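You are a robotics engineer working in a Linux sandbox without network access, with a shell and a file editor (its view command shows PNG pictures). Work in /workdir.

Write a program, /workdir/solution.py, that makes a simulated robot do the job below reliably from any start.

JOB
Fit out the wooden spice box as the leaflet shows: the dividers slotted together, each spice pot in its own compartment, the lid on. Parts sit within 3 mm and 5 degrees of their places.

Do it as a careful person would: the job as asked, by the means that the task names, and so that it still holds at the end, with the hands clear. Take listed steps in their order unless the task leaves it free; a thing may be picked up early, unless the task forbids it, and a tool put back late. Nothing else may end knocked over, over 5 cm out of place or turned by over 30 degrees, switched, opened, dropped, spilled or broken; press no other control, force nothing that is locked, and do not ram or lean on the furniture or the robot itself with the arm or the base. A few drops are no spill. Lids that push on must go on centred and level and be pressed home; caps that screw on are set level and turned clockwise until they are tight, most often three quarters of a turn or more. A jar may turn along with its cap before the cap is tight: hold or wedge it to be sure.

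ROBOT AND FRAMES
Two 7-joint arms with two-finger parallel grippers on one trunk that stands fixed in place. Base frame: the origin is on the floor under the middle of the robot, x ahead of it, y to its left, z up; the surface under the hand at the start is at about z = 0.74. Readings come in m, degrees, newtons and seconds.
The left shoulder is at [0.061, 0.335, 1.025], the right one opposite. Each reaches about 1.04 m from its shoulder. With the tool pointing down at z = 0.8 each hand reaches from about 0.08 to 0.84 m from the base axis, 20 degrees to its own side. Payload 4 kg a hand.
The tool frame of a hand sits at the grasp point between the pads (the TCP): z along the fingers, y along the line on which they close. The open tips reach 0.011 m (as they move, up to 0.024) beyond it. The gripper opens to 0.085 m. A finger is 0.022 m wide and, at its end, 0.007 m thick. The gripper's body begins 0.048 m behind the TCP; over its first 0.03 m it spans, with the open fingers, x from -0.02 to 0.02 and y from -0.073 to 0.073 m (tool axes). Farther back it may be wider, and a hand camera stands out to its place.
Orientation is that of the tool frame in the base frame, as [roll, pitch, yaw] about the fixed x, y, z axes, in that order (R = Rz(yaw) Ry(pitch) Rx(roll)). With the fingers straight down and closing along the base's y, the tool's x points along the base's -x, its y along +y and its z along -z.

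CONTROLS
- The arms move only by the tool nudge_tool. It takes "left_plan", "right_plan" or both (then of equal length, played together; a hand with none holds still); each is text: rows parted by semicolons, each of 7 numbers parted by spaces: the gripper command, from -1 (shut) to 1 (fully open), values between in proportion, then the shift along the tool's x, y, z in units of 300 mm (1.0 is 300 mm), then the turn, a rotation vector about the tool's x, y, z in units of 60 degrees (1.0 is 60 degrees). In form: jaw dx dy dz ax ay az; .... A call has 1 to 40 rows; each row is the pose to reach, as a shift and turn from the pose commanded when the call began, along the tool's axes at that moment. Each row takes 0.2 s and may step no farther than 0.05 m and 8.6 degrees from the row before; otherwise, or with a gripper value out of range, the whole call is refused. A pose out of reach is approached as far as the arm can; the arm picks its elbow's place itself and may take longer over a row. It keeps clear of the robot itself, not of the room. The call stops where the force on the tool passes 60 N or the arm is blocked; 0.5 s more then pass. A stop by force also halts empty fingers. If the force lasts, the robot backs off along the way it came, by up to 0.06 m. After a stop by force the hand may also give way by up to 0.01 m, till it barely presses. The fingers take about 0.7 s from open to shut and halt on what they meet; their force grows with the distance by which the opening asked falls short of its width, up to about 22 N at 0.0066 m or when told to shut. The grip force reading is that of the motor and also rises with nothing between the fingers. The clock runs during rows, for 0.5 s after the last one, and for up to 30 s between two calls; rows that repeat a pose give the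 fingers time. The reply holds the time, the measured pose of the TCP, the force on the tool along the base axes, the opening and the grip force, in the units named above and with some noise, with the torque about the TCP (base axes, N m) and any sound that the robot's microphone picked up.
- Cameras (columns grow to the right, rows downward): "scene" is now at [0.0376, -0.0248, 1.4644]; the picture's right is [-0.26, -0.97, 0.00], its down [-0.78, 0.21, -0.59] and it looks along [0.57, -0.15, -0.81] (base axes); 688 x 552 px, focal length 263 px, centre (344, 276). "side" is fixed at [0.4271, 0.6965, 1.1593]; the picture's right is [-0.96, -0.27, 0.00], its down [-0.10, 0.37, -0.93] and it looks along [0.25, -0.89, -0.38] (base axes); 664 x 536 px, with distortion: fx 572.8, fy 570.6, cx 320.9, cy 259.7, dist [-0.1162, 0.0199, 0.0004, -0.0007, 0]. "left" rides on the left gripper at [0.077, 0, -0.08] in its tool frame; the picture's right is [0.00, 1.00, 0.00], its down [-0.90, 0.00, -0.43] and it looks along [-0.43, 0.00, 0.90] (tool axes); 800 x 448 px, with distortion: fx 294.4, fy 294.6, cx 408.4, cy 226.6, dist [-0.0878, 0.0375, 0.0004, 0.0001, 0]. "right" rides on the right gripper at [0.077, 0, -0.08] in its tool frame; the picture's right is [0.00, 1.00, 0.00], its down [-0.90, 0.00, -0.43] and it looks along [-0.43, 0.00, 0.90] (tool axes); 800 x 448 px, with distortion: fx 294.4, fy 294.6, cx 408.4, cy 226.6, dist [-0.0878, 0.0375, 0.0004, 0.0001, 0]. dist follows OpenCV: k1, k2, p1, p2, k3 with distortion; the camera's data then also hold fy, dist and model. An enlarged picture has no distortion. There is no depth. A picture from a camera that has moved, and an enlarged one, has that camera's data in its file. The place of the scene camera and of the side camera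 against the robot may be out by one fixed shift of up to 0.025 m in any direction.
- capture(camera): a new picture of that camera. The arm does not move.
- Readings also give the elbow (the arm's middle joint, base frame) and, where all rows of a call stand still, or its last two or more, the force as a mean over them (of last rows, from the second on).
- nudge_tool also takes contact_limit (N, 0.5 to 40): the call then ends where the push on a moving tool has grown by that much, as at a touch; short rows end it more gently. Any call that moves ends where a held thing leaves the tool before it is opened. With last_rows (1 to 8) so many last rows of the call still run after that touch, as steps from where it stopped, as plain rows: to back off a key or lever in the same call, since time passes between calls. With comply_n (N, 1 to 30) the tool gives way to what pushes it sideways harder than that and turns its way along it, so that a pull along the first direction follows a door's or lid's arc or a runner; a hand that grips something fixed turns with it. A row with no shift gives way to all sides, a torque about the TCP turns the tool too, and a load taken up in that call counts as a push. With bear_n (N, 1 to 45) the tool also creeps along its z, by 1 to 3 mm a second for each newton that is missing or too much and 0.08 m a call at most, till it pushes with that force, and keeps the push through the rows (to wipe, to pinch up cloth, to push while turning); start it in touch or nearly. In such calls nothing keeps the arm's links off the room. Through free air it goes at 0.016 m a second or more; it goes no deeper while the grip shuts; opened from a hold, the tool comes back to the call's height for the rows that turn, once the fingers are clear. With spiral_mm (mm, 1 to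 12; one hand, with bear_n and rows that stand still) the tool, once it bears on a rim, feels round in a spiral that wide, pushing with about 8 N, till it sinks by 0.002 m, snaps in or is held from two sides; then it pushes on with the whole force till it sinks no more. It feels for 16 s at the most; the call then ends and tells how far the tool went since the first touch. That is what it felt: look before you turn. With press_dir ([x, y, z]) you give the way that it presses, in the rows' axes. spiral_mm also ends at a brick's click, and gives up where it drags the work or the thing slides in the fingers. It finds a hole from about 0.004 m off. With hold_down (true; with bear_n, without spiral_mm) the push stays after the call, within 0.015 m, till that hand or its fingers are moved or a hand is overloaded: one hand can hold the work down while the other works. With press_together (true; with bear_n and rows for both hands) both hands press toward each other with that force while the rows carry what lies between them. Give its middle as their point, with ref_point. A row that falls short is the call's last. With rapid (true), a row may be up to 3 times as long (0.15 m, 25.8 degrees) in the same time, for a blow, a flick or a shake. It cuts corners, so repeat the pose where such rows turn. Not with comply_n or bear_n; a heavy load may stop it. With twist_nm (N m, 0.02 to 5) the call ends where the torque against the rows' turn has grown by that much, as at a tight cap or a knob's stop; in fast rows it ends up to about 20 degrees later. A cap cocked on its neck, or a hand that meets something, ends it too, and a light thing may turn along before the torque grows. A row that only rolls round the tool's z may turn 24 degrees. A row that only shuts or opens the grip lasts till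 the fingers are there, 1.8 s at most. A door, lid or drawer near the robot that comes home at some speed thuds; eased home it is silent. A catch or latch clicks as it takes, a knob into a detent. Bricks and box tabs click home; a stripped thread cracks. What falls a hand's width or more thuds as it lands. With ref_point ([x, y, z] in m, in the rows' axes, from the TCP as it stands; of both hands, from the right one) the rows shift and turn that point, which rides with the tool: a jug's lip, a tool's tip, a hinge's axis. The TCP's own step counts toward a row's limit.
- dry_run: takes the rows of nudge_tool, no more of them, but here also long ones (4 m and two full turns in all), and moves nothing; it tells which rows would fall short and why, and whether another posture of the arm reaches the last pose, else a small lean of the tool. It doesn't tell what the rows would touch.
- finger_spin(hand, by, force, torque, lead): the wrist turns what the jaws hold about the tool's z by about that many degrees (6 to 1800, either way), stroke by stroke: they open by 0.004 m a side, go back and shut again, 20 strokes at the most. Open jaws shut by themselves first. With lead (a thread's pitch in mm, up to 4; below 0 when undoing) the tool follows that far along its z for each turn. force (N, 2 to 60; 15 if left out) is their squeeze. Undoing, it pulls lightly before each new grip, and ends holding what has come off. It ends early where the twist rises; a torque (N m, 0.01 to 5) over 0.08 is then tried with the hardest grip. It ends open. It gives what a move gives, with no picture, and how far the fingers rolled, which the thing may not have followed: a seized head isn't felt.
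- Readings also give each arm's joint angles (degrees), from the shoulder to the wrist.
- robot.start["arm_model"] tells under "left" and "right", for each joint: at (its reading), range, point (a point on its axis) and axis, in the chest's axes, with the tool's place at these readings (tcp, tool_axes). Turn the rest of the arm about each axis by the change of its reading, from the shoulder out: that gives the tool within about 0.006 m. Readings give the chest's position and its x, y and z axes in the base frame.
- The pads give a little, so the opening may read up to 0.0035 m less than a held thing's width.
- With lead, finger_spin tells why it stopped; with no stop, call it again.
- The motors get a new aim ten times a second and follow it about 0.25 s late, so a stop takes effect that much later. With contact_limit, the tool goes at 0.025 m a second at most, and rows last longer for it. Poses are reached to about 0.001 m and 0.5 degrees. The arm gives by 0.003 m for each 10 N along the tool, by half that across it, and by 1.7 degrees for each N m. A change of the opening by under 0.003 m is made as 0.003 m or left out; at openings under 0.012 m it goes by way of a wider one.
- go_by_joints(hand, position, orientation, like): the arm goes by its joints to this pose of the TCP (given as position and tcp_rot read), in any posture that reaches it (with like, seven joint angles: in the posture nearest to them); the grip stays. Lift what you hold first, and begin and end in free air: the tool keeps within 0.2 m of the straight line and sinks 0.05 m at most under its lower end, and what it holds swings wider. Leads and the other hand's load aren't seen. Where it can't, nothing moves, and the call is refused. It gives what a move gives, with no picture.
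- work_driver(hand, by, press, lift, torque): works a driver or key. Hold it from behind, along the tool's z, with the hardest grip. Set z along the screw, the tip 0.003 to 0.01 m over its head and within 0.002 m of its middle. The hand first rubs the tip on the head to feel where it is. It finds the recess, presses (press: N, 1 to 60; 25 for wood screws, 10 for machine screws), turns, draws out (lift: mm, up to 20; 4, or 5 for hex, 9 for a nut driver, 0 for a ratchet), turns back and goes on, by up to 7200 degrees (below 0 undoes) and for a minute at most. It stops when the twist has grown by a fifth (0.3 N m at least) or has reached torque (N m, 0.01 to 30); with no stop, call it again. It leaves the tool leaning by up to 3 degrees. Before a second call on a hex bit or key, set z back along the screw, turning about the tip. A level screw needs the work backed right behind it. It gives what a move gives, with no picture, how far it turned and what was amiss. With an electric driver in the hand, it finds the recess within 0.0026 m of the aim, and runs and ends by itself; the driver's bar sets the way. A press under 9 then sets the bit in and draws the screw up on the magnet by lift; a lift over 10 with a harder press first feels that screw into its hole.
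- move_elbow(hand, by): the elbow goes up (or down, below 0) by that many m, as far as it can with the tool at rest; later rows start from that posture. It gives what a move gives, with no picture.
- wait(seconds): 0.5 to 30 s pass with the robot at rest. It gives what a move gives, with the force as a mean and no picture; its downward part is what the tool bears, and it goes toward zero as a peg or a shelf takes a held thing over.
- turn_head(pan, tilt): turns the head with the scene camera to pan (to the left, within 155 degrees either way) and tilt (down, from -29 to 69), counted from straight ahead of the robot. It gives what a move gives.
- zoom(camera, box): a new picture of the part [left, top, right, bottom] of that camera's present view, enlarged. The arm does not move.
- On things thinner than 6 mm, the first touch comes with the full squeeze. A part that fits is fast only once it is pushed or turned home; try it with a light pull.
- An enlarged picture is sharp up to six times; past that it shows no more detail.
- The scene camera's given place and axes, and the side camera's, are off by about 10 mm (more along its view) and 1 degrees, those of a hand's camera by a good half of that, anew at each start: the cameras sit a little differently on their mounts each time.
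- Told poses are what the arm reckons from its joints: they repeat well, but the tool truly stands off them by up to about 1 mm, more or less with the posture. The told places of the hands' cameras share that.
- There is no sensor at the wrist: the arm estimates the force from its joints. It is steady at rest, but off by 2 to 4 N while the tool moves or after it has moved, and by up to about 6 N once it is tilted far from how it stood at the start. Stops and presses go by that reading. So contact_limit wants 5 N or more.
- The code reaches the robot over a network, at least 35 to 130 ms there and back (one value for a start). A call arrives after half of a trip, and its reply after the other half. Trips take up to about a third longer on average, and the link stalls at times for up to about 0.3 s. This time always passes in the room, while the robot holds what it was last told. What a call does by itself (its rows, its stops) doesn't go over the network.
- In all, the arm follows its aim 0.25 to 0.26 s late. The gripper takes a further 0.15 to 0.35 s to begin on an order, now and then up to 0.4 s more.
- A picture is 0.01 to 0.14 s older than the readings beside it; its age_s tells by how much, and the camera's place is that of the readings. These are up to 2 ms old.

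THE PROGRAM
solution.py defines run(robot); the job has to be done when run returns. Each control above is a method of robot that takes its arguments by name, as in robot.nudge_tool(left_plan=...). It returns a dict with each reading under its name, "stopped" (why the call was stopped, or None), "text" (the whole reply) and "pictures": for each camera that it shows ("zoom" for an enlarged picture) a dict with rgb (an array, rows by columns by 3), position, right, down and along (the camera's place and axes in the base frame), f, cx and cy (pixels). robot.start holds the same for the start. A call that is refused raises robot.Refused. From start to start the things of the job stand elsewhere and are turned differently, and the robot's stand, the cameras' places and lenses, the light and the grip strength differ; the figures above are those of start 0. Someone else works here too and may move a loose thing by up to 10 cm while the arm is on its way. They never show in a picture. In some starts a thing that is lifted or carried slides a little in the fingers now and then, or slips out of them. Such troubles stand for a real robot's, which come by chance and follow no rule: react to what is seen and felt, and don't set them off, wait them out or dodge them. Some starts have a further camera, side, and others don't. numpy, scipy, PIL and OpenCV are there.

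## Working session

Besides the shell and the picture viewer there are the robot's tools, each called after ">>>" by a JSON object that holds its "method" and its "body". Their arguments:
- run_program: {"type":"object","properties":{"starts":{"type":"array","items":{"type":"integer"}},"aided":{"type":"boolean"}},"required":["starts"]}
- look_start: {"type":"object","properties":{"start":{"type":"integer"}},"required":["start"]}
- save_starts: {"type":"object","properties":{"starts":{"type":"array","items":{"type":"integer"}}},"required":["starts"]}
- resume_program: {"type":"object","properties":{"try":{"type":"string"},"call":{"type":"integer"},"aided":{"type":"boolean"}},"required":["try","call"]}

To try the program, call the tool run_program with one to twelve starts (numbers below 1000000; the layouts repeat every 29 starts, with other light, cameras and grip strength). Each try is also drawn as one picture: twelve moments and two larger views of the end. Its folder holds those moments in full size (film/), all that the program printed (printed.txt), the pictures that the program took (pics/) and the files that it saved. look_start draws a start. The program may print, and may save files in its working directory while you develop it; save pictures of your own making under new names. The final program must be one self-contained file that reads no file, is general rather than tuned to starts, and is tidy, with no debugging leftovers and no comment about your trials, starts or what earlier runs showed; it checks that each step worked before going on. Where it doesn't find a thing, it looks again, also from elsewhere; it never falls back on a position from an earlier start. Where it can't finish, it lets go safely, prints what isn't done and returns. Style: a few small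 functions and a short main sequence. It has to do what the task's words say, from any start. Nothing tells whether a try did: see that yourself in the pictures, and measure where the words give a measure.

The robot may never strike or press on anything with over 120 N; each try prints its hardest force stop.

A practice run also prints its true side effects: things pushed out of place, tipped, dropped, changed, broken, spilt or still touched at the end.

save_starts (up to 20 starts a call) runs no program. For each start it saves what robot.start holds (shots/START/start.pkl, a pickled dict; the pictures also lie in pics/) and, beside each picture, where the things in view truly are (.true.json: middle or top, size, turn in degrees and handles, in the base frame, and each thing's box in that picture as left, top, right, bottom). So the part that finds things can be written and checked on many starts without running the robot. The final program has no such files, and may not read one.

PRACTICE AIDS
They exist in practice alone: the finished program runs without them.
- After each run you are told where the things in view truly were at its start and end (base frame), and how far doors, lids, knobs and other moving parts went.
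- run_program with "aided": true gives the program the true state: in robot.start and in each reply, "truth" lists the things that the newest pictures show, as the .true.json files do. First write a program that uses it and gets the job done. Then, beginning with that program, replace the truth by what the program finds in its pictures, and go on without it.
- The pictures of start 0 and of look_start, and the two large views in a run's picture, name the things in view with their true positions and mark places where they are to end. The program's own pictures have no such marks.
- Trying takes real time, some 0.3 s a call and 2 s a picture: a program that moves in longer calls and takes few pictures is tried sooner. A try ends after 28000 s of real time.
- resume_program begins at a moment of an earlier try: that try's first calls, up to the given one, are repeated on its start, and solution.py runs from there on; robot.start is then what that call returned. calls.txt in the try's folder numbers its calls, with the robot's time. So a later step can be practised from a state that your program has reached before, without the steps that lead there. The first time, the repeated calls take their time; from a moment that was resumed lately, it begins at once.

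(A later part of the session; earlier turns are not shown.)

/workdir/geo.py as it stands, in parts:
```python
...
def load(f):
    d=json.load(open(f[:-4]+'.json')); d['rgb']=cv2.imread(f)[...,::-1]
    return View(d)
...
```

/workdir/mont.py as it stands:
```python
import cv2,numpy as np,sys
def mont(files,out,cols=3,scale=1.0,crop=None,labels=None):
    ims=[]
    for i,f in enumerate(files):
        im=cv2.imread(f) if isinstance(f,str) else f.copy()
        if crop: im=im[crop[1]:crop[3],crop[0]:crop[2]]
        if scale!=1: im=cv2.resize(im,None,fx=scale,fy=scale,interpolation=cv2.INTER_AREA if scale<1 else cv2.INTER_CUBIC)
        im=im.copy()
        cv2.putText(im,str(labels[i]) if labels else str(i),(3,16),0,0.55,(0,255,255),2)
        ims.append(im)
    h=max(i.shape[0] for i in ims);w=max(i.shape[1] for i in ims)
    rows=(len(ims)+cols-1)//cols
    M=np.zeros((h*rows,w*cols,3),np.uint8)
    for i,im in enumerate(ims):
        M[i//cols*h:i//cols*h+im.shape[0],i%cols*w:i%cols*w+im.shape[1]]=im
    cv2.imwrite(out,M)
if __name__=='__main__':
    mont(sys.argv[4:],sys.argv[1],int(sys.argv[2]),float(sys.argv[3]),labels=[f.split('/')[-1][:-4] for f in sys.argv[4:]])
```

```bash
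cd /workdir; for s in 4 17 22 9; do echo == $s; grep -E "TRUE|tip z|LOST|left the tool" runs/007_start$s/printed.txt | cut -c1-150 | sed 's/slotted divider/div/; s/   TRUE //' | head -32; done; python3 -c "
import pickle
L=pickle.load(open('runs/007_start4/log.pkl','rb'))
print([(e['tag'],len(e['rep'].get('truth',[]))) for e in L[:30]])
print(L[20]['rep'].keys())
"
```

```text
== 4
div ([0.673, 0.262, 0.77], -83.0, 0, [0.751, 0.789])
div ([0.564, -0.002, 0.854], -92.0, 0, [0.835, 0.873])
div ([0.564, -0.002, 0.834], -92.0, 0, [0.815, 0.853])
  tip z 0.7693017994436944 .0, 1.0]]
div ([0.565, -0.002, 0.768], -92.0, 0, [0.749, 0.787])
div ([0.565, -0.002, 0.768], -92.0, 0, [0.749, 0.787])
spice box ([0.532, -0.001, 0.774], -92.0, 0, [0.74, 0.808])
div ([0.606, 0.253, 0.77], -83.0, 1, [0.751, 0.789])
div ([0.498, 0.0, 0.855], -92.0, 1, [0.835, 0.874])
div ([0.499, 0.0, 0.834], -92.0, 0, [0.815, 0.853])
  tip z 0.7690844656641506 .0, 1.0]]
div ([0.499, 0.0, 0.768], -92.0, 0, [0.749, 0.787])
div ([0.499, 0.0, 0.768], -92.0, 0, [0.749, 0.787])
spice box ([0.532, -0.001, 0.774], -92.0, 0, [0.74, 0.808])
div ([0.64, 0.257, 0.77], -83.0, 179, [0.751, 0.789])
div ([0.531, -0.033, 0.855], -2.0, 180, [0.836, 0.874])
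div ([0.531, -0.033, 0.834], -2.0, 180, [0.815, 0.853])
  tip z 0.8106540924423804 0.0, 1.0]]
div ([0.53, -0.033, 0.81], -2.0, 172, [0.778, 0.842])
div ([0.53, -0.034, 0.81], -2.0, 172, [0.778, 0.842])
spice box ([0.532, -0.001, 0.774], -92.0, 0, [0.74, 0.808])
div ([0.571, 0.249, 0.77], -83.0, 179, [0.751, 0.789])
div ([0.534, 0.032, 0.855], -2.0, 179, [0.836, 0.875])
div ([0.534, 0.033, 0.834], -2.0, 179, [0.815, 0.854])
  tip z 0.8111017670046388 0.0, 1.0]]
div ([0.533, 0.033, 0.811], -2.0, 173, [0.78, 0.841])
div ([0.533, 0.033, 0.811], -2.0, 173, [0.78, 0.841])
spice box ([0.532, -0.001, 0.774], -92.0, 0, [0.74, 0.808])
coriander pot ([0.768, -0.005, 0.765], 171.0, 0, [0.74, 0.791])
coriander pot ([0.768, -0.005, 0.765], 171.0, 0, [0.74, 0.791])
LOST
chilli pot ([0.748, -0.172, 0.766], 132.0, 0, [0.74, 0.791])
== 17
div ([0.521, 0.244, 0.77], -126.0, 0, [0.751, 0.789])
div ([0.668, -0.017, 0.855], -83.0, 0, [0.836, 0.874])
div ([0.668, -0.017, 0.835], -83.0, 0, [0.816, 0.854])
  tip z 0.7687540600829718 0.0, 1.0]]
div ([0.668, -0.018, 0.768], -83.0, 0, [0.749, 0.787])
div ([0.668, -0.018, 0.768], -83.0, 0, [0.749, 0.787])
spice box ([0.635, -0.021, 0.774], -83.0, 0, [0.74, 0.808])
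div ([0.467, 0.284, 0.77], -126.0, 0, [0.751, 0.789])
div ([0.602, -0.024, 0.855], -83.0, 0, [0.836, 0.874])
div ([0.603, -0.025, 0.834], -83.0, 0, [0.815, 0.853])
  tip z 0.8102191656358436  0.0, 1.0]]
div ([0.603, -0.025, 0.81], -83.0, 8, [0.778, 0.842])
div ([0.603, -0.025, 0.81], -83.0, 8, [0.778, 0.842])
spice box ([0.635, -0.021, 0.774], -83.0, 0, [0.74, 0.808])
div ([0.495, 0.264, 0.77], -126.0, 180, [0.751, 0.789])
div ([0.641, -0.055, 0.856], 7.0, 180, [0.837, 0.876])
div ([0.64, -0.054, 0.835], 7.0, 180, [0.816, 0.854])
  tip z 0.8297192628735611  0.0, 1.0]]
div ([0.641, -0.055, 0.831], 7.0, 175, [0.803, 0.858])
div ([0.668, -0.018, 0.768], -83.0, 0, [0.749, 0.787])
spice box ([0.635, -0.021, 0.774], -83.0, 0, [0.74, 0.808])
div ([0.44, 0.304, 0.77], -126.0, 180, [0.751, 0.789])
div ([0.632, 0.012, 0.856], 7.0, 180, [0.836, 0.875])
div ([0.632, 0.011, 0.835], 7.0, 180, [0.816, 0.854])
  tip z 0.7992672617461363 0.0, 1.0]]
div ([0.632, 0.012, 0.8], 7.0, 179, [0.779, 0.821])
div ([0.631, 0.012, 0.799], 7.0, 177, [0.774, 0.823])
spice box ([0.635, -0.021, 0.774], -83.0, 0, [0.74, 0.808])
coriander pot ([0.528, -0.214, 0.765], 73.0, 0, [0.74, 0.791])
coriander pot ([0.528, -0.214, 0.765], 73.0, 0, [0.74, 0.791])
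LOST
chilli pot ([0.713, -0.418, 0.766], 177.0, 0, [0.74, 0.791])
== 22
div ([0.594, 0.274, 0.77], -107.0, 1, [0.751, 0.789])
div ([0.711, 0.018, 0.856], -86.0, 1, [0.836, 0.875])
div ([0.711, 0.017, 0.834], -86.0, 1, [0.815, 0.853])
  tip z 0.7687191656358436 .0, 1.0]]
div ([0.711, 0.016, 0.768], -86.0, 0, [0.749, 0.787])
div ([0.711, 0.016, 0.768], -86.0, 0, [0.749, 0.787])
spice box ([0.678, 0.014, 0.774], -86.0, 0, [0.74, 0.808])
div ([0.529, 0.294, 0.77], -107.0, 0, [0.751, 0.789])
div ([0.646, 0.011, 0.855], -86.0, 0, [0.836, 0.874])
div ([0.645, 0.012, 0.834], -86.0, 0, [0.815, 0.853])
  tip z 0.7692191332232382 .0, 1.0]]
div ([0.645, 0.011, 0.768], -86.0, 0, [0.749, 0.787])
div ([0.645, 0.011, 0.768], -86.0, 0, [0.749, 0.787])
spice box ([0.678, 0.014, 0.774], -86.0, 0, [0.74, 0.808])
div ([0.561, 0.284, 0.77], -107.0, 180, [0.751, 0.789])
div ([0.682, -0.018, 0.854], 4.0, 180, [0.835, 0.873])
div ([0.681, -0.019, 0.834], 4.0, 180, [0.815, 0.853])
  tip z 0.8098540600829717 0.0, 1.0]]
div ([0.68, -0.019, 0.809], 4.0, 172, [0.777, 0.842])
div ([0.681, -0.019, 0.809], 4.0, 172, [0.777, 0.842])
spice box ([0.678, 0.014, 0.774], -86.0, 0, [0.74, 0.808])
div ([0.496, 0.304, 0.77], -107.0, 180, [0.751, 0.789])
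div ([0.677, 0.047, 0.855], 4.0, 180, [0.836, 0.875])
div ([0.676, 0.048, 0.834], 4.0, 180, [0.814, 0.854])
  tip z 0.8116540600829717 0.0, 1.0]]
div ([0.675, 0.047, 0.81], 4.0, 173, [0.779, 0.841])
div ([0.675, 0.047, 0.81], 4.0, 173, [0.779, 0.841])
spice box ([0.678, 0.014, 0.774], -86.0, 0, [0.74, 0.808])
coriander pot ([0.591, -0.161, 0.766], -68.0, 0, [0.74, 0.791])
coriander pot ([0.747, -0.047, 0.849], -64.0, 0, [0.823, 0.874])
  tip z 0.785883225979615
coriander pot ([0.748, -0.047, 0.774], -63.0, 0, [0.749, 0.8])
== 9
div ([0.529, 0.319, 0.77], -76.0, 0, [0.751, 0.789])
div ([0.632, 0.014, 0.854], -95.0, 0, [0.835, 0.873])
div ([0.632, 0.013, 0.834], -95.0, 0, [0.815, 0.853])
  tip z 0.7691017994436944 .0, 1.0]]
div ([0.632, 0.012, 0.768], -95.0, 0, [0.749, 0.787])
div ([0.632, 0.012, 0.768], -95.0, 0, [0.749, 0.787])
spice box ([0.599, 0.016, 0.774], -95.0, 0, [0.74, 0.808])
div ([0.463, 0.303, 0.77], -76.0, 0, [0.751, 0.789])
div ([0.566, 0.02, 0.855], -95.0, 0, [0.835, 0.874])
div ([0.566, 0.019, 0.834], -95.0, 0, [0.814, 0.854])
  tip z 0.769036596653105 .0, 1.0]]
div ([0.566, 0.019, 0.768], -95.0, 0, [0.749, 0.787])
div ([0.566, 0.019, 0.768], -95.0, 0, [0.749, 0.787])
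spice box ([0.599, 0.016, 0.774], -95.0, 0, [0.74, 0.808])
div ([0.496, 0.311, 0.77], -76.0, 180, [0.751, 0.789])
div ([0.596, -0.018, 0.854], -5.0, 179, [0.835, 0.874])
div ([0.596, -0.018, 0.833], -5.0, 180, [0.814, 0.853])
  tip z 0.7686845955256801 .0, 1.0]]
div ([0.596, -0.018, 0.768], -5.0, 180, [0.749, 0.787])
div ([0.596, -0.018, 0.768], -5.0, 180, [0.749, 0.787])
spice box ([0.599, 0.016, 0.774], -95.0, 0, [0.74, 0.808])
div ([0.43, 0.295, 0.77], -76.0, 179, [0.751, 0.789])
div ([0.602, 0.05, 0.854], -5.0, 180, [0.835, 0.873])
div ([0.601, 0.049, 0.833], -5.0, 180, [0.814, 0.852])
  tip z 0.769236596653105 .0, 1.0]]
div ([0.601, 0.049, 0.768], -5.0, 180, [0.749, 0.787])
div ([0.601, 0.049, 0.768], -5.0, 180, [0.749, 0.787])
spice box ([0.599, 0.016, 0.774], -95.0, 0, [0.74, 0.808])
coriander pot ([0.363, -0.256, 0.765], -35.0, 0, [0.74, 0.791])
coriander pot ([0.363, -0.256, 0.765], -35.0, 0, [0.74, 0.791])
LOST
chilli pot ([0.657, -0.427, 0.766], -70.0, 0, [0.74, 0.791])
[('move', 16), ('move', 16), ('survey', 0), ('move', 16), ('move', 16), ('move', 16), ('move', 16), ('survey', 0), ('move', 16), ('cal', 0), ('move', 16), ('cal', 0), ('move', 16), ('cal', 0), ('move', 16), ('div_over', 0), ('move', 16), ('div_near', 0), ('move', 16), ('move', 16), ('div_grip', 0), ('move', 16), ('move', 16), ('div_hover', 0), ('div_hoverz', 0), ('move', 16), ('div_low', 0), ('move', 16), ('div_in', 0), ('move', 16)]
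dict_keys(['stopped', 'text', 'time', 'left_position', 'left_tcp_rot', 'left_wrist_force', 'left_mean force', 'left_torque', 'left_width', 'left_grip_force', 'left_joint angles', 'left_elbow', 'right_position', 'right_tcp_rot', 'right_wrist_force', 'right_mean force', 'right_torque', 'right_width', 'right_grip_force', 'right_joint angles', 'right_elbow', "left joints allow a turn about the tool's z of", 'chest position', 'chest axes', 'head pan, tilt'])
```

```bash
cd /workdir && ls && cat aided2.py && cat geo.py && cat lg.py
```

```text
aided1.py
aided2.py
base.py
cal0.npy
cal0.py
geo.py
lg.py
mont.py
pics
runs
shots
solution.py
start0
summ.py
v
import time, pickle
import numpy as np, cv2
from scipy.spatial.transform import Rotation as Rot

def frame(heading, lean):
    h, t = np.radians(heading), np.radians(lean)
    x = np.array([np.cos(t)*np.cos(h), np.cos(t)*np.sin(h), np.sin(t)])
    z = np.array([np.sin(t)*np.cos(h), np.sin(t)*np.sin(h), -np.cos(t)])
    return np.column_stack([x, np.cross(z, x), z])

class Arm:
    def __init__(s, robot, side):
        s.r, s.side = robot, side
        s.jaw = 1.0
        s.take(robot.start)
        s.cp,s.cR=s.p,s.R
    def take(s, rep):
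        s.rep = rep
        s.p = np.array(rep[s.side+'_position'])
        s.R = Rot.from_euler('xyz', rep[s.side+'_tcp_rot'], degrees=True).as_matrix()
        s.q = np.array(rep[s.side+'_joint angles'])
        s.w = rep[s.side+'_width']
        return rep
    def heading(s):
        y = s.cR[:,1]
        return np.degrees(np.arctan2(y[0], -y[1]))
    def lean(s):
        return np.degrees(np.arcsin(s.cR[2,0]))
    def rows(s, poses, **kw):
        out=[]
        for p,R,j in poses:
            d = s.cR.T@(p-s.cp)/0.3
            a = Rot.from_matrix(s.cR.T@R).as_rotvec(degrees=True)/60
            out.append(' '.join(f'{v:.5f}' for v in [j,*d,*a]))
        t=time.time(); c0=s.cp
        rep = s.take(s.r.nudge_tool(**{s.side+'_plan':'; '.join(out)}, **kw))
        s.cp,s.cR=poses[-1][:2]
        if rep['stopped']:
            u=poses[-1][0]-c0; n=np.linalg.norm(u)
            if 'on the row' in rep['stopped'] and n>1e-4: s.cp=c0+u*((s.p-c0)@u)/n**2
            else: s.cp,s.cR=s.p,s.R
        LOG.append(dict(tag='move',side=s.side,cp=s.cp,cR=s.cR,n=len(out),rep={k:v for k,v in rep.items() if k!='pictures'}))
        print(s.side, 'rows',len(out),'real %.1f'%(time.time()-t), 't',rep['time'], s.p, 'h %.1f l %.1f'%(s.heading(), s.lean()), s.q, 'w',s.w, 'F',rep[s.side+'_wrist_force'], rep['stopped'], list(rep.get('pictures',{})))
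        return rep
    def go(s, p, h=None, l=None, jaw=None, turn=None, step=0.04, **kw):
        p=np.array(p,float)
        if jaw is not None: s.jaw=jaw
        h0,l0,p0=s.heading(),s.lean(),s.cp.copy()
        if h is None: h=h0
        if l is None: l=l0
        dh=(h-h0+180)%360-180
        sign = -1 if s.side=='left' else 1
        dh=min([dh,dh+360,dh-360],key=lambda d: max(abs(s.q[6]+sign*d),150)*10+abs(d)*0.1)
        n=int(max(np.linalg.norm(p-p0)/step, np.hypot(dh,l-l0)/7.5,0))+1
        P=[(p0+(p-p0)*k/n, frame(h0+dh*k/n,l0+(l-l0)*k/n), s.jaw) for k in range(1,n+1)]
        m=40 if abs(dh)<150 else min(40,n//2+1)
        for i in range(0,n,m):
            rep=s.rows(P[i:i+m],**kw)
            if rep['stopped']: break
        return rep

PLAN=[['coriander','chilli','turmeric'],['mustard','salt','cardamom'],['mace','rock salt','cumin']]
SH={'left':np.array([.061,.335,1.025]),'right':np.array([.061,-.335,1.025])}
def dist(side,p,h,l): return np.linalg.norm(p-0.3095*frame(h,l)[:,2]-SH[side])
def unit(h): return np.array([np.cos(np.radians(h)),np.sin(np.radians(h)),0])
UP=np.array([0,0,1.])
LOG=[]
def tcp(tip,h,l): return np.array(tip)-0.0235*frame(h,l)[:,2]
def jaw(w): return w/0.0425-1
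def run(robot):
    try: job(robot)
    finally: pickle.dump(LOG,open('log.pkl','wb'))
def job(robot):
    T={t['name']:t for t in robot.start['truth']}
    L,R=Arm(robot,'left'),Arm(robot,'right')
    def shot(A,tag,box=None):
        r=robot.zoom(camera=A.side,box=box) if box else robot.capture(camera=A.side)
        pic=list(r['pictures'].values())[0]
        LOG.append(dict(tag=tag,side=A.side,pic={k:(cv2.imencode('.png',v)[1] if k=='rgb' else v) for k,v in pic.items()},rep={k:v for k,v in A.rep.items() if k not in('pictures','truth')},truth=r['truth']))
        return r['truth']
    def settle(A,p,h,l):
        A.go(p,h,l)
        A.take(robot.wait(seconds=0.5))
        print('  settle',((A.p-p)*1000).round(1),Rot.from_matrix(A.R@A.cR.T).as_rotvec(degrees=True).round(2))
    def grip(A,j):
        A.jaw=j; A.rows([(A.cp,A.cR,j)]*2)
    def near(tr,name,p):
        c=[t for t in tr if t['name']==name]
        return min(c,key=lambda t:np.linalg.norm(np.array(t['centre'])-p)) if c else None
    def show(tr,name,p):
        t=near(tr,name,p); print('   TRUE',name,t and (t['centre'],t['yaw'],t['tilt'],t['foot_top_z']))
    B=np.array(T['spice box']['centre']); by=(T['spice box']['yaw']+45)%90-45
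    R.go([0.55,-0.3,1.1],0,25); shot(R,'survey')
    R.go([0.42,-0.42,1.05],0,20)
    L.go([0.42,0.42,1.05],0,20)
    pic=robot.start['pictures']['scene']; q=np.array([0.9,-0.08,0.85])-pic['position']; u,v=[pic[c]+pic['f']*(q@pic[a])/(q@pic['along']) for c,a in(('cx','right'),('cy','down'))]
    robot.zoom(camera='scene',box=[int(u-100),int(v-80),int(u+100),int(v+80)])
    L.go([0.6,0.15,1.1],0,25); shot(L,'survey')
    for h,l,z in [(0,25,0.93),(-45,25,0.9),(-90,30,0.93)]:
        settle(L,tcp([B[0],B[1],z],h,l)-0.02*unit(h),h,l); shot(L,'cal')
    D=[t for t in robot.start['truth'] if t['name']=='slotted divider']
    D.sort(key=lambda t:(t['tilt']>90,-t['centre'][0]))
    for i,d in enumerate(D):
        c=np.array(d['centre']); h=(d['yaw']+180)%180-180
        H=by-90 if i<2 else by
        off=(unit(by)*(0.033 if i==0 else -0.033)) if i<2 else unit(by-90)*(0.033 if i==2 else -0.033)
        l=25
        while dist('left',tcp([*(B+off)[:2],0.85],H,l),H,l)>0.715: l+=1
        L.go(tcp([c[0],c[1],0.88],h,l),h,l,jaw=jaw(0.026))
        d=near(shot(L,'div_over'),'slotted divider',c); c=np.array(d['centre'])
        tip=np.array([c[0],c[1],0.771])+0.005*unit(h)
        settle(L,tcp(tip+UP*0.04,h,l),h,l); shot(L,'div_near')
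        settle(L,tcp(tip,h,l),h,l)
        grip(L,-1); show(shot(L,'div_grip'),'slotted divider',c)
        L.go(tcp(tip+UP*0.085,h,l),h,l,step=0.02)
        tip=B+off+0.005*unit(H)
        L.go(tcp([*tip[:2],0.856],H,l),H,l)
        tr=shot(L,'div_hover'); show(tr,'slotted divider',L.p); shot(L,'div_hoverz',[300,0,520,240])
        if L.w<0.002: print('LOST'); robot.zoom(camera='scene',box=[180,150,480,390]); continue
        b=near(tr,'spice box',B); B=np.array(b['centre']); tip=B+off+0.005*unit(H)
        settle(L,tcp([*tip[:2],0.835],H,l),H,l)
        show(shot(L,'div_low'),'slotted divider',L.p)
        rep=L.go(tcp([*tip[:2],0.760],H,l),H,l,step=0.005,contact_limit=8)
        print('  tip z',(L.p+0.0235*L.R[:,2])[2], rep['text'][-200:])
        show(shot(L,'div_in'),'slotted divider',L.p)
        grip(L,jaw(0.02))
        L.go(L.cp+UP*0.09)
        tr=shot(L,'div_done'); show(tr,'slotted divider',B+off); show(tr,'spice box',B)
    L.go([0.42,0.42,1.05],0,20)
    for h,l,z in [(0,25,0.93),(45,25,0.9),(90,35,0.93)]:
        settle(R,tcp([B[0],B[1],z],h,l)-0.02*unit(h),h,l); shot(R,'cal')
    for r,row in enumerate(PLAN):
        for k,name in enumerate(row):
            name+=' pot'
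            c=np.array(T[name]['centre']); goal=B+unit(by)*0.066*(1-r)+unit(by+90)*0.066*(k-1)
            rad=lambda p: np.degrees(np.arctan2(p[1]+.335,p[0]-.061))
            h,H,l=rad(c),rad(goal),20
            while max(dist('right',tcp([*c[:2],0.87],h,l),h,l),dist('right',tcp([*goal[:2],0.87],H,l),H,l))>0.715: l+=1
            if dist('right',tcp([*c[:2],0.79],h,l),h,l)<0.3: h-=90
            R.go(tcp([c[0],c[1],0.87],h,l),h,l,jaw=jaw(0.032))
            d=near(shot(R,'pot_over'),name,c)
            if d: c=np.array(d['centre'])
            dz=0.011*np.sin(np.radians(l))+0.002
            settle(R,tcp([c[0],c[1],0.81],h,l)+0.004*unit(h),h,l)
            R.go(tcp([c[0],c[1],0.776+dz],h,l)+0.004*unit(h),h,l,step=0.01)
            grip(R,-1); show(shot(R,'pot_grip'),name,c)
            R.go(tcp([c[0],c[1],0.865],h,l)+0.004*unit(h),h,l,step=0.02)
            settle(R,tcp([*goal[:2],0.865],H,l)+0.004*unit(H),H,l)
            tr=shot(R,'pot_hover'); show(tr,name,c); shot(R,'pot_hoverz',[280,150,540,380])
            if R.w<0.003: print('LOST'); robot.zoom(camera='scene',box=[220,150,520,390]); continue
            R.go(tcp([*goal[:2],0.835],H,l)+0.004*unit(H),H,l,step=0.015)
            rep=R.go(tcp([*goal[:2],0.776+dz],H,l)+0.004*unit(H),H,l,step=0.005,contact_limit=6)
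            print('  tip z',(R.p+0.0235*R.R[:,2])[2]-dz)
            grip(R,jaw(0.026))
            R.go(R.cp+UP*0.08)
            show(shot(R,'pot_done'),name,c); print('   goal',goal.round(4))
    R.go([0.42,-0.42,1.05],0,20)
    t=T['glazed lid']; c=np.array(t['centre']); ly=(t['yaw']+45)%90-45
    rad=lambda p: np.degrees(np.arctan2(p[1]-.335,p[0]-.061))
    h=rad(c); H=h+by-ly; H+=90*round((rad(B)-H)/90); l=20
    while max(dist('left',tcp([*c[:2],0.87],h,l),h,l),dist('left',tcp([*B[:2],0.87],H,l),H,l))>0.715: l+=1
    L.go(tcp([c[0],c[1],0.89],h,l),h,l,jaw=jaw(0.04))
    d=near(shot(L,'lid_over'),'glazed lid',c); c=np.array(d['centre'])
    settle(L,tcp([c[0],c[1],0.80],h,l)+0.003*unit(h),h,l); shot(L,'lid_near')
    L.go(tcp([c[0],c[1],0.763],h,l)+0.003*unit(h),h,l,step=0.01)
    grip(L,-1); show(shot(L,'lid_grip'),'glazed lid',c)
    L.go(tcp([c[0],c[1],0.86],h,l)+0.003*unit(h),h,l,step=0.02)
    settle(L,tcp([B[0],B[1],0.86],H,l)+0.003*unit(H),H,l)
    show(shot(L,'lid_hover'),'glazed lid',c)
    L.go(tcp([B[0],B[1],0.84],H,l)+0.003*unit(H),H,l); shot(L,'lid_low')
    L.go(tcp([B[0],B[1],0.815],H,l)+0.003*unit(H),H,l,step=0.005,contact_limit=12)
    print('  tip z',(L.p+0.0235*L.R[:,2])[2])
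    grip(L,jaw(0.04)); L.go(L.cp+UP*0.08)
    show(shot(L,'lid_done'),'glazed lid',c)
    L.go([0.42,0.42,1.05],0,20)
    robot.zoom(camera='scene',box=[240,160,400,300])
import json, numpy as np, cv2
from scipy.spatial.transform import Rotation as Rot
from scipy.optimize import least_squares
from scipy import ndimage as ndi

class View:
    def __init__(s, pic):
        s.rgb=pic['rgb'].astype(np.float32)
        A=np.column_stack([pic['right'],pic['down'],pic['along']])
        s.R0=Rot.from_matrix(A).as_matrix(); s.p0=np.array(pic['position'],float)
        s.f=np.array([pic['f'],pic.get('fy',pic['f'])]); s.c=np.array([pic['cx'],pic['cy']])-0.5
        s.dist=pic.get('dist')
        s.fix(np.zeros(6))
    def fix(s,e):
        s.p=s.p0+s.R0@e[:3]; s.R=s.R0@Rot.from_rotvec(e[3:6]).as_matrix()
    def px(s,P):
        q=(P-s.p)@s.R
        n=q[...,:2]/np.maximum(q[...,2:],1e-3)
        if s.dist is not None:
            k1,k2,p1,p2,_=s.dist
            x,y=n[...,0],n[...,1]; r=x*x+y*y; g=1+k1*r+k2*r*r
            n=np.stack([x*g+2*p1*x*y+p2*(r+2*x*x), y*g+p1*(r+2*y*y)+2*p2*x*y],-1)
        return n*s.f+s.c
    def at(s,uv,img=None):
        img=s.rgb if img is None else img
        sh=uv.shape[:-1]
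        m=uv.reshape(sh[0],-1,2).astype(np.float32)
        return cv2.remap(img,m,None,cv2.INTER_LINEAR).reshape(sh+img.shape[2:])
    def ortho(s,c,half,z,res,yaw=0):
        g=np.arange(-half,half+res/2,res)
        a,b=np.meshgrid(-g,-g,indexing='ij')
        cs,sn=np.cos(yaw),np.sin(yaw)
        P=np.stack([c[0]+cs*a-sn*b,c[1]+sn*a+cs*b,a*0+z],-1)
        return s.at(s.px(P))
def load(f):
    d=json.load(open(f[:-4]+'.json')); d['rgb']=cv2.imread(f)[...,::-1]
    return View(d)
def save(f,im,gain=1,gamma=1):
    cv2.imwrite(f,np.clip((np.maximum(im,0)*gain/255)**gamma*255,0,255).astype(np.uint8)[...,::-1])
import pickle,cv2,numpy as np
from mont import mont
def loadlog(d):
    L=pickle.load(open(f'{d}/log.pkl','rb'))
    for e in L:
        if 'pic' in e and e['pic']['rgb'].ndim<3: e['pic']['rgb']=cv2.imdecode(e['pic']['rgb'],1)
    return L
def show(L,idx,out='v/a.png',cols=2,scale=1):
    mont([L[i]['pic']['rgb'][...,::-1] for i in idx],out,cols,scale,labels=[f"{i} {L[i]['tag']}" for i in idx])
```

```bash
cd /workdir && cat cal0.py && cat mont.py && ls runs runs/007_start2 | head -50 && cat shots/0/pics/*left*.json | head -80
```

```text
from geo import *
import glob
V=[load(f) for f in sorted(glob.glob('runs/005_start0/pics/0[012]*.png')) if '000_' not in f and '026' not in f]
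def square(half,z,n=40,lim=0.095):
    t=np.linspace(-lim,lim,n);P=[];N=[]
    for k in range(4):
        u=np.array([np.cos(k*np.pi/2),np.sin(k*np.pi/2),0]);v=np.array([-u[1],u[0],0])
        P.append(u*half+t[:,None]*v+[0,0,z]);N.append(np.tile(u,(n,1)))
    return np.concatenate(P),np.concatenate(N)
def model(x):
    P,N=square(0.108,0.808)
    R=Rot.from_euler('z',x[2]).as_matrix()
    return P@R.T+[x[0],x[1],0],N@R.T
def measure(v,P,N,w):
    uv=v.px(P); T=np.cross(N,[0,0,1]); t=v.px(P+T*1e-3)-uv; t/=np.linalg.norm(t,axis=1)[:,None]
    n=np.stack([t[:,1],-t[:,0]],1); sc=((v.px(P+N*1e-3)-uv)*n).sum(1); n*=np.sign(sc)[:,None]; sc=np.abs(sc)
    W=max(3,w*1000*np.median(sc)); s=np.arange(-W,W+.1,0.5)
    g=cv2.GaussianBlur(v.rgb.mean(2),(0,0),0.8)
    G=uv[:,None,None]+s[None,:,None,None]*n[:,None,None]+np.arange(-3,4)[None,None,:,None]*t[:,None,None]
    pr=v.at(G,g).mean(2); d=np.gradient(pr,axis=1)
    k=d[:,1:-1].argmax(1)+1; i=np.arange(len(k))
    a,b,c=d[i,k-1],d[i,k],d[i,k+1]
    off=s[k]+0.5*np.clip(0.5*(a-c)/np.minimum(a-2*b+c,-1e-6),-1,1)
    H,Wd=g.shape
    ok=(b>3)&(uv[:,0]>W)&(uv[:,0]<Wd-W)&(uv[:,1]>W)&(uv[:,1]<H-W)
    return ok,uv+n*off[:,None],n/sc[:,None]
x=np.array([0.702,-0.076,np.radians(3),0,0,0,0,0,0.])
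for w in [0.012,0.005,0.002,0.001]:
    for v in V: v.fix(x[3:])
    M=[measure(v,*model(x),w) for v in V]
    def res(x,split=False):
        P,_=model(x);r=[]
        for v,(ok,q,n) in zip(V,M):
            v.fix(x[3:]); r.append(((v.px(P)-q)*n).sum(1)[ok])
        return r if split else np.concatenate(r+[x[3:6]/0.005,x[6:]/0.01])
    x=least_squares(res,x,loss='cauchy',f_scale=max(w*150,0.2),x_scale=0.001).x
    print(w,x[:2],np.degrees(x[2]),x[3:6]*1000,np.degrees(x[6:]),[ (len(r),round(float(np.median(r)),2),round(float(np.median(np.abs(r))),2)) for r in res(x,True)])
np.save('cal0.npy',x)
def grid(im,half,res,step=0.01):
    im=im.copy();n=im.shape[0]
    for k in np.arange(-int(half/step),int(half/step)+1):
        p=int(round((half+k*step)/res))
        im[p,::4]=(0,255,255);im[::4,p]=(0,255,255)
    return im
save('v/a.png',grid(V[3].ortho(x[:2],0.12,0.786,0.00016,x[2]),0.12,0.00016)[:700],2,0.7)
v=load('runs/005_start0/pics/026_zoom.png');v.fix(x[3:])
save('v/b.png',grid(v.ortho([0.57,0.192],0.11,0.789,0.0002,np.radians(1)),0.11,0.0002))
import cv2,numpy as np,sys
def mont(files,out,cols=3,scale=1.0,crop=None,labels=None):
    ims=[]
    for i,f in enumerate(files):
        im=cv2.imread(f) if isinstance(f,str) else f.copy()
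        if crop: im=im[crop[1]:crop[3],crop[0]:crop[2]]
        if scale!=1: im=cv2.resize(im,None,fx=scale,fy=scale,interpolation=cv2.INTER_AREA if scale<1 else cv2.INTER_CUBIC)
        im=im.copy()
        cv2.putText(im,str(labels[i]) if labels else str(i),(3,16),0,0.55,(0,255,255),2)
        ims.append(im)
    h=max(i.shape[0] for i in ims);w=max(i.shape[1] for i in ims)
    rows=(len(ims)+cols-1)//cols
    M=np.zeros((h*rows,w*cols,3),np.uint8)
    for i,im in enumerate(ims):
        M[i//cols*h:i//cols*h+im.shape[0],i%cols*w:i%cols*w+im.shape[1]]=im
    cv2.imwrite(out,M)
if __name__=='__main__':
    mont(sys.argv[4:],sys.argv[1],int(sys.argv[2]),float(sys.argv[3]),labels=[f.split('/')[-1][:-4] for f in sys.argv[4:]])
runs:
002_start1
004_start0
005_start0
006_start0
007_start15
007_start17
007_start2
007_start22
007_start23
007_start25
007_start4
007_start9

runs/007_start2:
calls.txt
film
film.png
log.pkl
pics
printed.txt
solution.py
{"position": [0.3699, 0.1104, 1.1226], "right": [0.0023, 1.0, 0.0017], "down": [0.9032, -0.0028, 0.4293], "along": [0.4293, 0.0006, -0.9032], "f": 294.4, "cx": 408.4, "cy": 226.6, "fy": 294.6, "dist": [-0.0878, 0.0375, 0.0004, 0.0001, 0], "model": "radial", "age_s": 0.043}{"time_s": 0.0, "things": [{"name": "spice box", "centre": [0.702, -0.076, 0.774], "size": [0.216, 0.216, 0.068], "yaw": -87.0, "tilt": 0, "foot_top_z": [0.74, 0.808], "box": [191, 252, 371, 389]}, {"name": "slotted divider", "centre": [0.519, 0.191, 0.77], "size": [0.199, 0.006, 0.038], "yaw": -89.0, "tilt": 180, "foot_top_z": [0.751, 0.789], "box": [398, 209, 553, 226]}, {"name": "slotted divider", "centre": [0.553, 0.192, 0.77], "size": [0.199, 0.006, 0.038], "yaw": -89.0, "tilt": 0, "foot_top_z": [0.751, 0.789], "box": [398, 231, 548, 249]}, {"name": "slotted divider",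 "centre": [0.587, 0.192, 0.77], "size": [0.199, 0.006, 0.038], "yaw": -89.0, "tilt": 180, "foot_top_z": [0.751, 0.789], "box": [399, 252, 543, 271]}, {"name": "slotted divider", "centre": [0.621, 0.193, 0.77], "size": [0.199, 0.006, 0.038], "yaw": -89.0, "tilt": 0, "foot_top_z": [0.751, 0.789], "box": [400, 271, 539, 292]}, {"name": "turmeric pot", "centre": [0.671, -0.496, 0.765], "size": [0.053, 0.053, 0.051], "yaw": -29.0, "tilt": 0, "foot_top_z": [0.74, 0.791], "box": [-7, 282, 67, 323]}, {"name": "chilli pot", "centre": [0.796, -0.31, 0.765], "size": [0.053, 0.053, 0.051], "yaw": 17.0, "tilt": 0, "foot_top_z": [0.74, 0.791], "box": [158, 338, 200, 373]}, {"name": "coriander pot", "centre": [0.459, -0.44, 0.765], "size": [0.053, 0.053, 0.051], "yaw": -89.0, "tilt": 0, "foot_top_z": [0.74, 0.791], "box": [-16, 147, 24, 192]}, {"name": "cardamom pot", "centre": [0.723, -0.41, 0.765], "size": [0.053, 0.053, 0.051], "yaw": 80.0, "tilt": 0, "foot_top_z": [0.74, 0.791], "box": [78, 307, 132, 344]}, {"name": "salt pot", "centre": [0.622, -0.339, 0.765], "size": [0.053, 0.053, 0.051], "yaw": -52.0, "tilt": 0, "foot_top_z": [0.74, 0.791], "box": [94, 256, 149, 296]}, {"name": "mustard pot", "centre": [0.656, -0.244, 0.765], "size": [0.053, 0.053, 0.051], "yaw": 29.0, "tilt": 0, "foot_top_z": [0.74, 0.791], "box": [165, 274, 202, 314]}, {"name": "cumin pot", "centre": [0.49, -0.04, 0.765], "size": [0.053, 0.053, 0.051], "yaw": -83.0, "tilt": 0, "foot_top_z": [0.74, 0.791], "box": [273, 170, 321, 217]}, {"name": "rock salt pot", "centre": [0.477, -0.159, 0.765], "size": [0.053, 0.053, 0.051], "yaw": 159.0, "tilt": 0, "foot_top_z": [0.74, 0.791], "box": [180, 162, 234, 209]}, {"name": "mace pot", "centre": [0.583, -0.482, 0.765], "size": [0.053, 0.053, 0.051], "yaw": 131.0, "tilt":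 0, "foot_top_z": [0.74, 0.791], "box": [-15, 233, 46, 277]}, {"name": "glazed lid", "centre": [0.865, 0.191, 0.758], "size": [0.216, 0.216, 0.036], "yaw": -97.0, "tilt": 0, "foot_top_z": [0.74, 0.776], "box": [391, 332, 525, 420]}, {"name": "divider rest", "centre": [0.57, 0.192, 0.752], "size": [0.14, 0.136, 0.024], "yaw": -89.0, "tilt": 0, "foot_top_z": [0.74, 0.764], "box": [420, 197, 524, 276]}]}
```

View /workdir/start0/pics/000_scene.png

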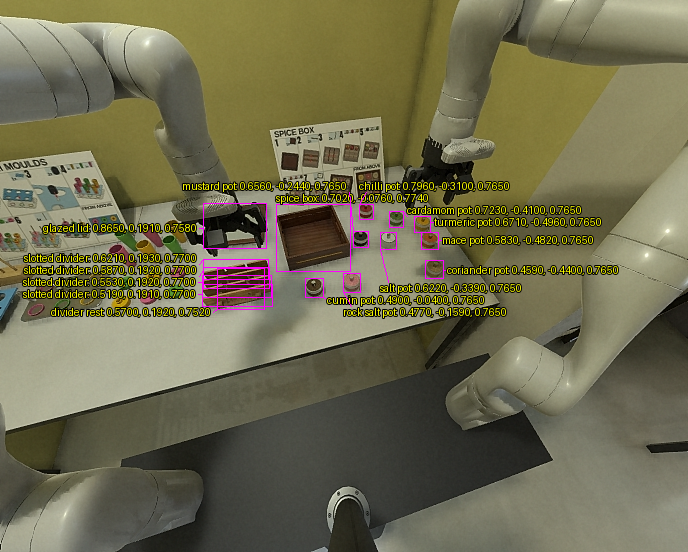

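```bash
cd /workdir && python3 -c "
import glob
from mont import mont
fs=[]
for d in sorted(glob.glob('runs/007_*')):
    z=sorted(glob.glob(d+'/pics/*zoom.png'))[0]; fs.append(z)
mont(fs,'v/a.png',4,0.6,labels=[f.split('/')[1] for f in fs])
"
```

```text
(no output)
```

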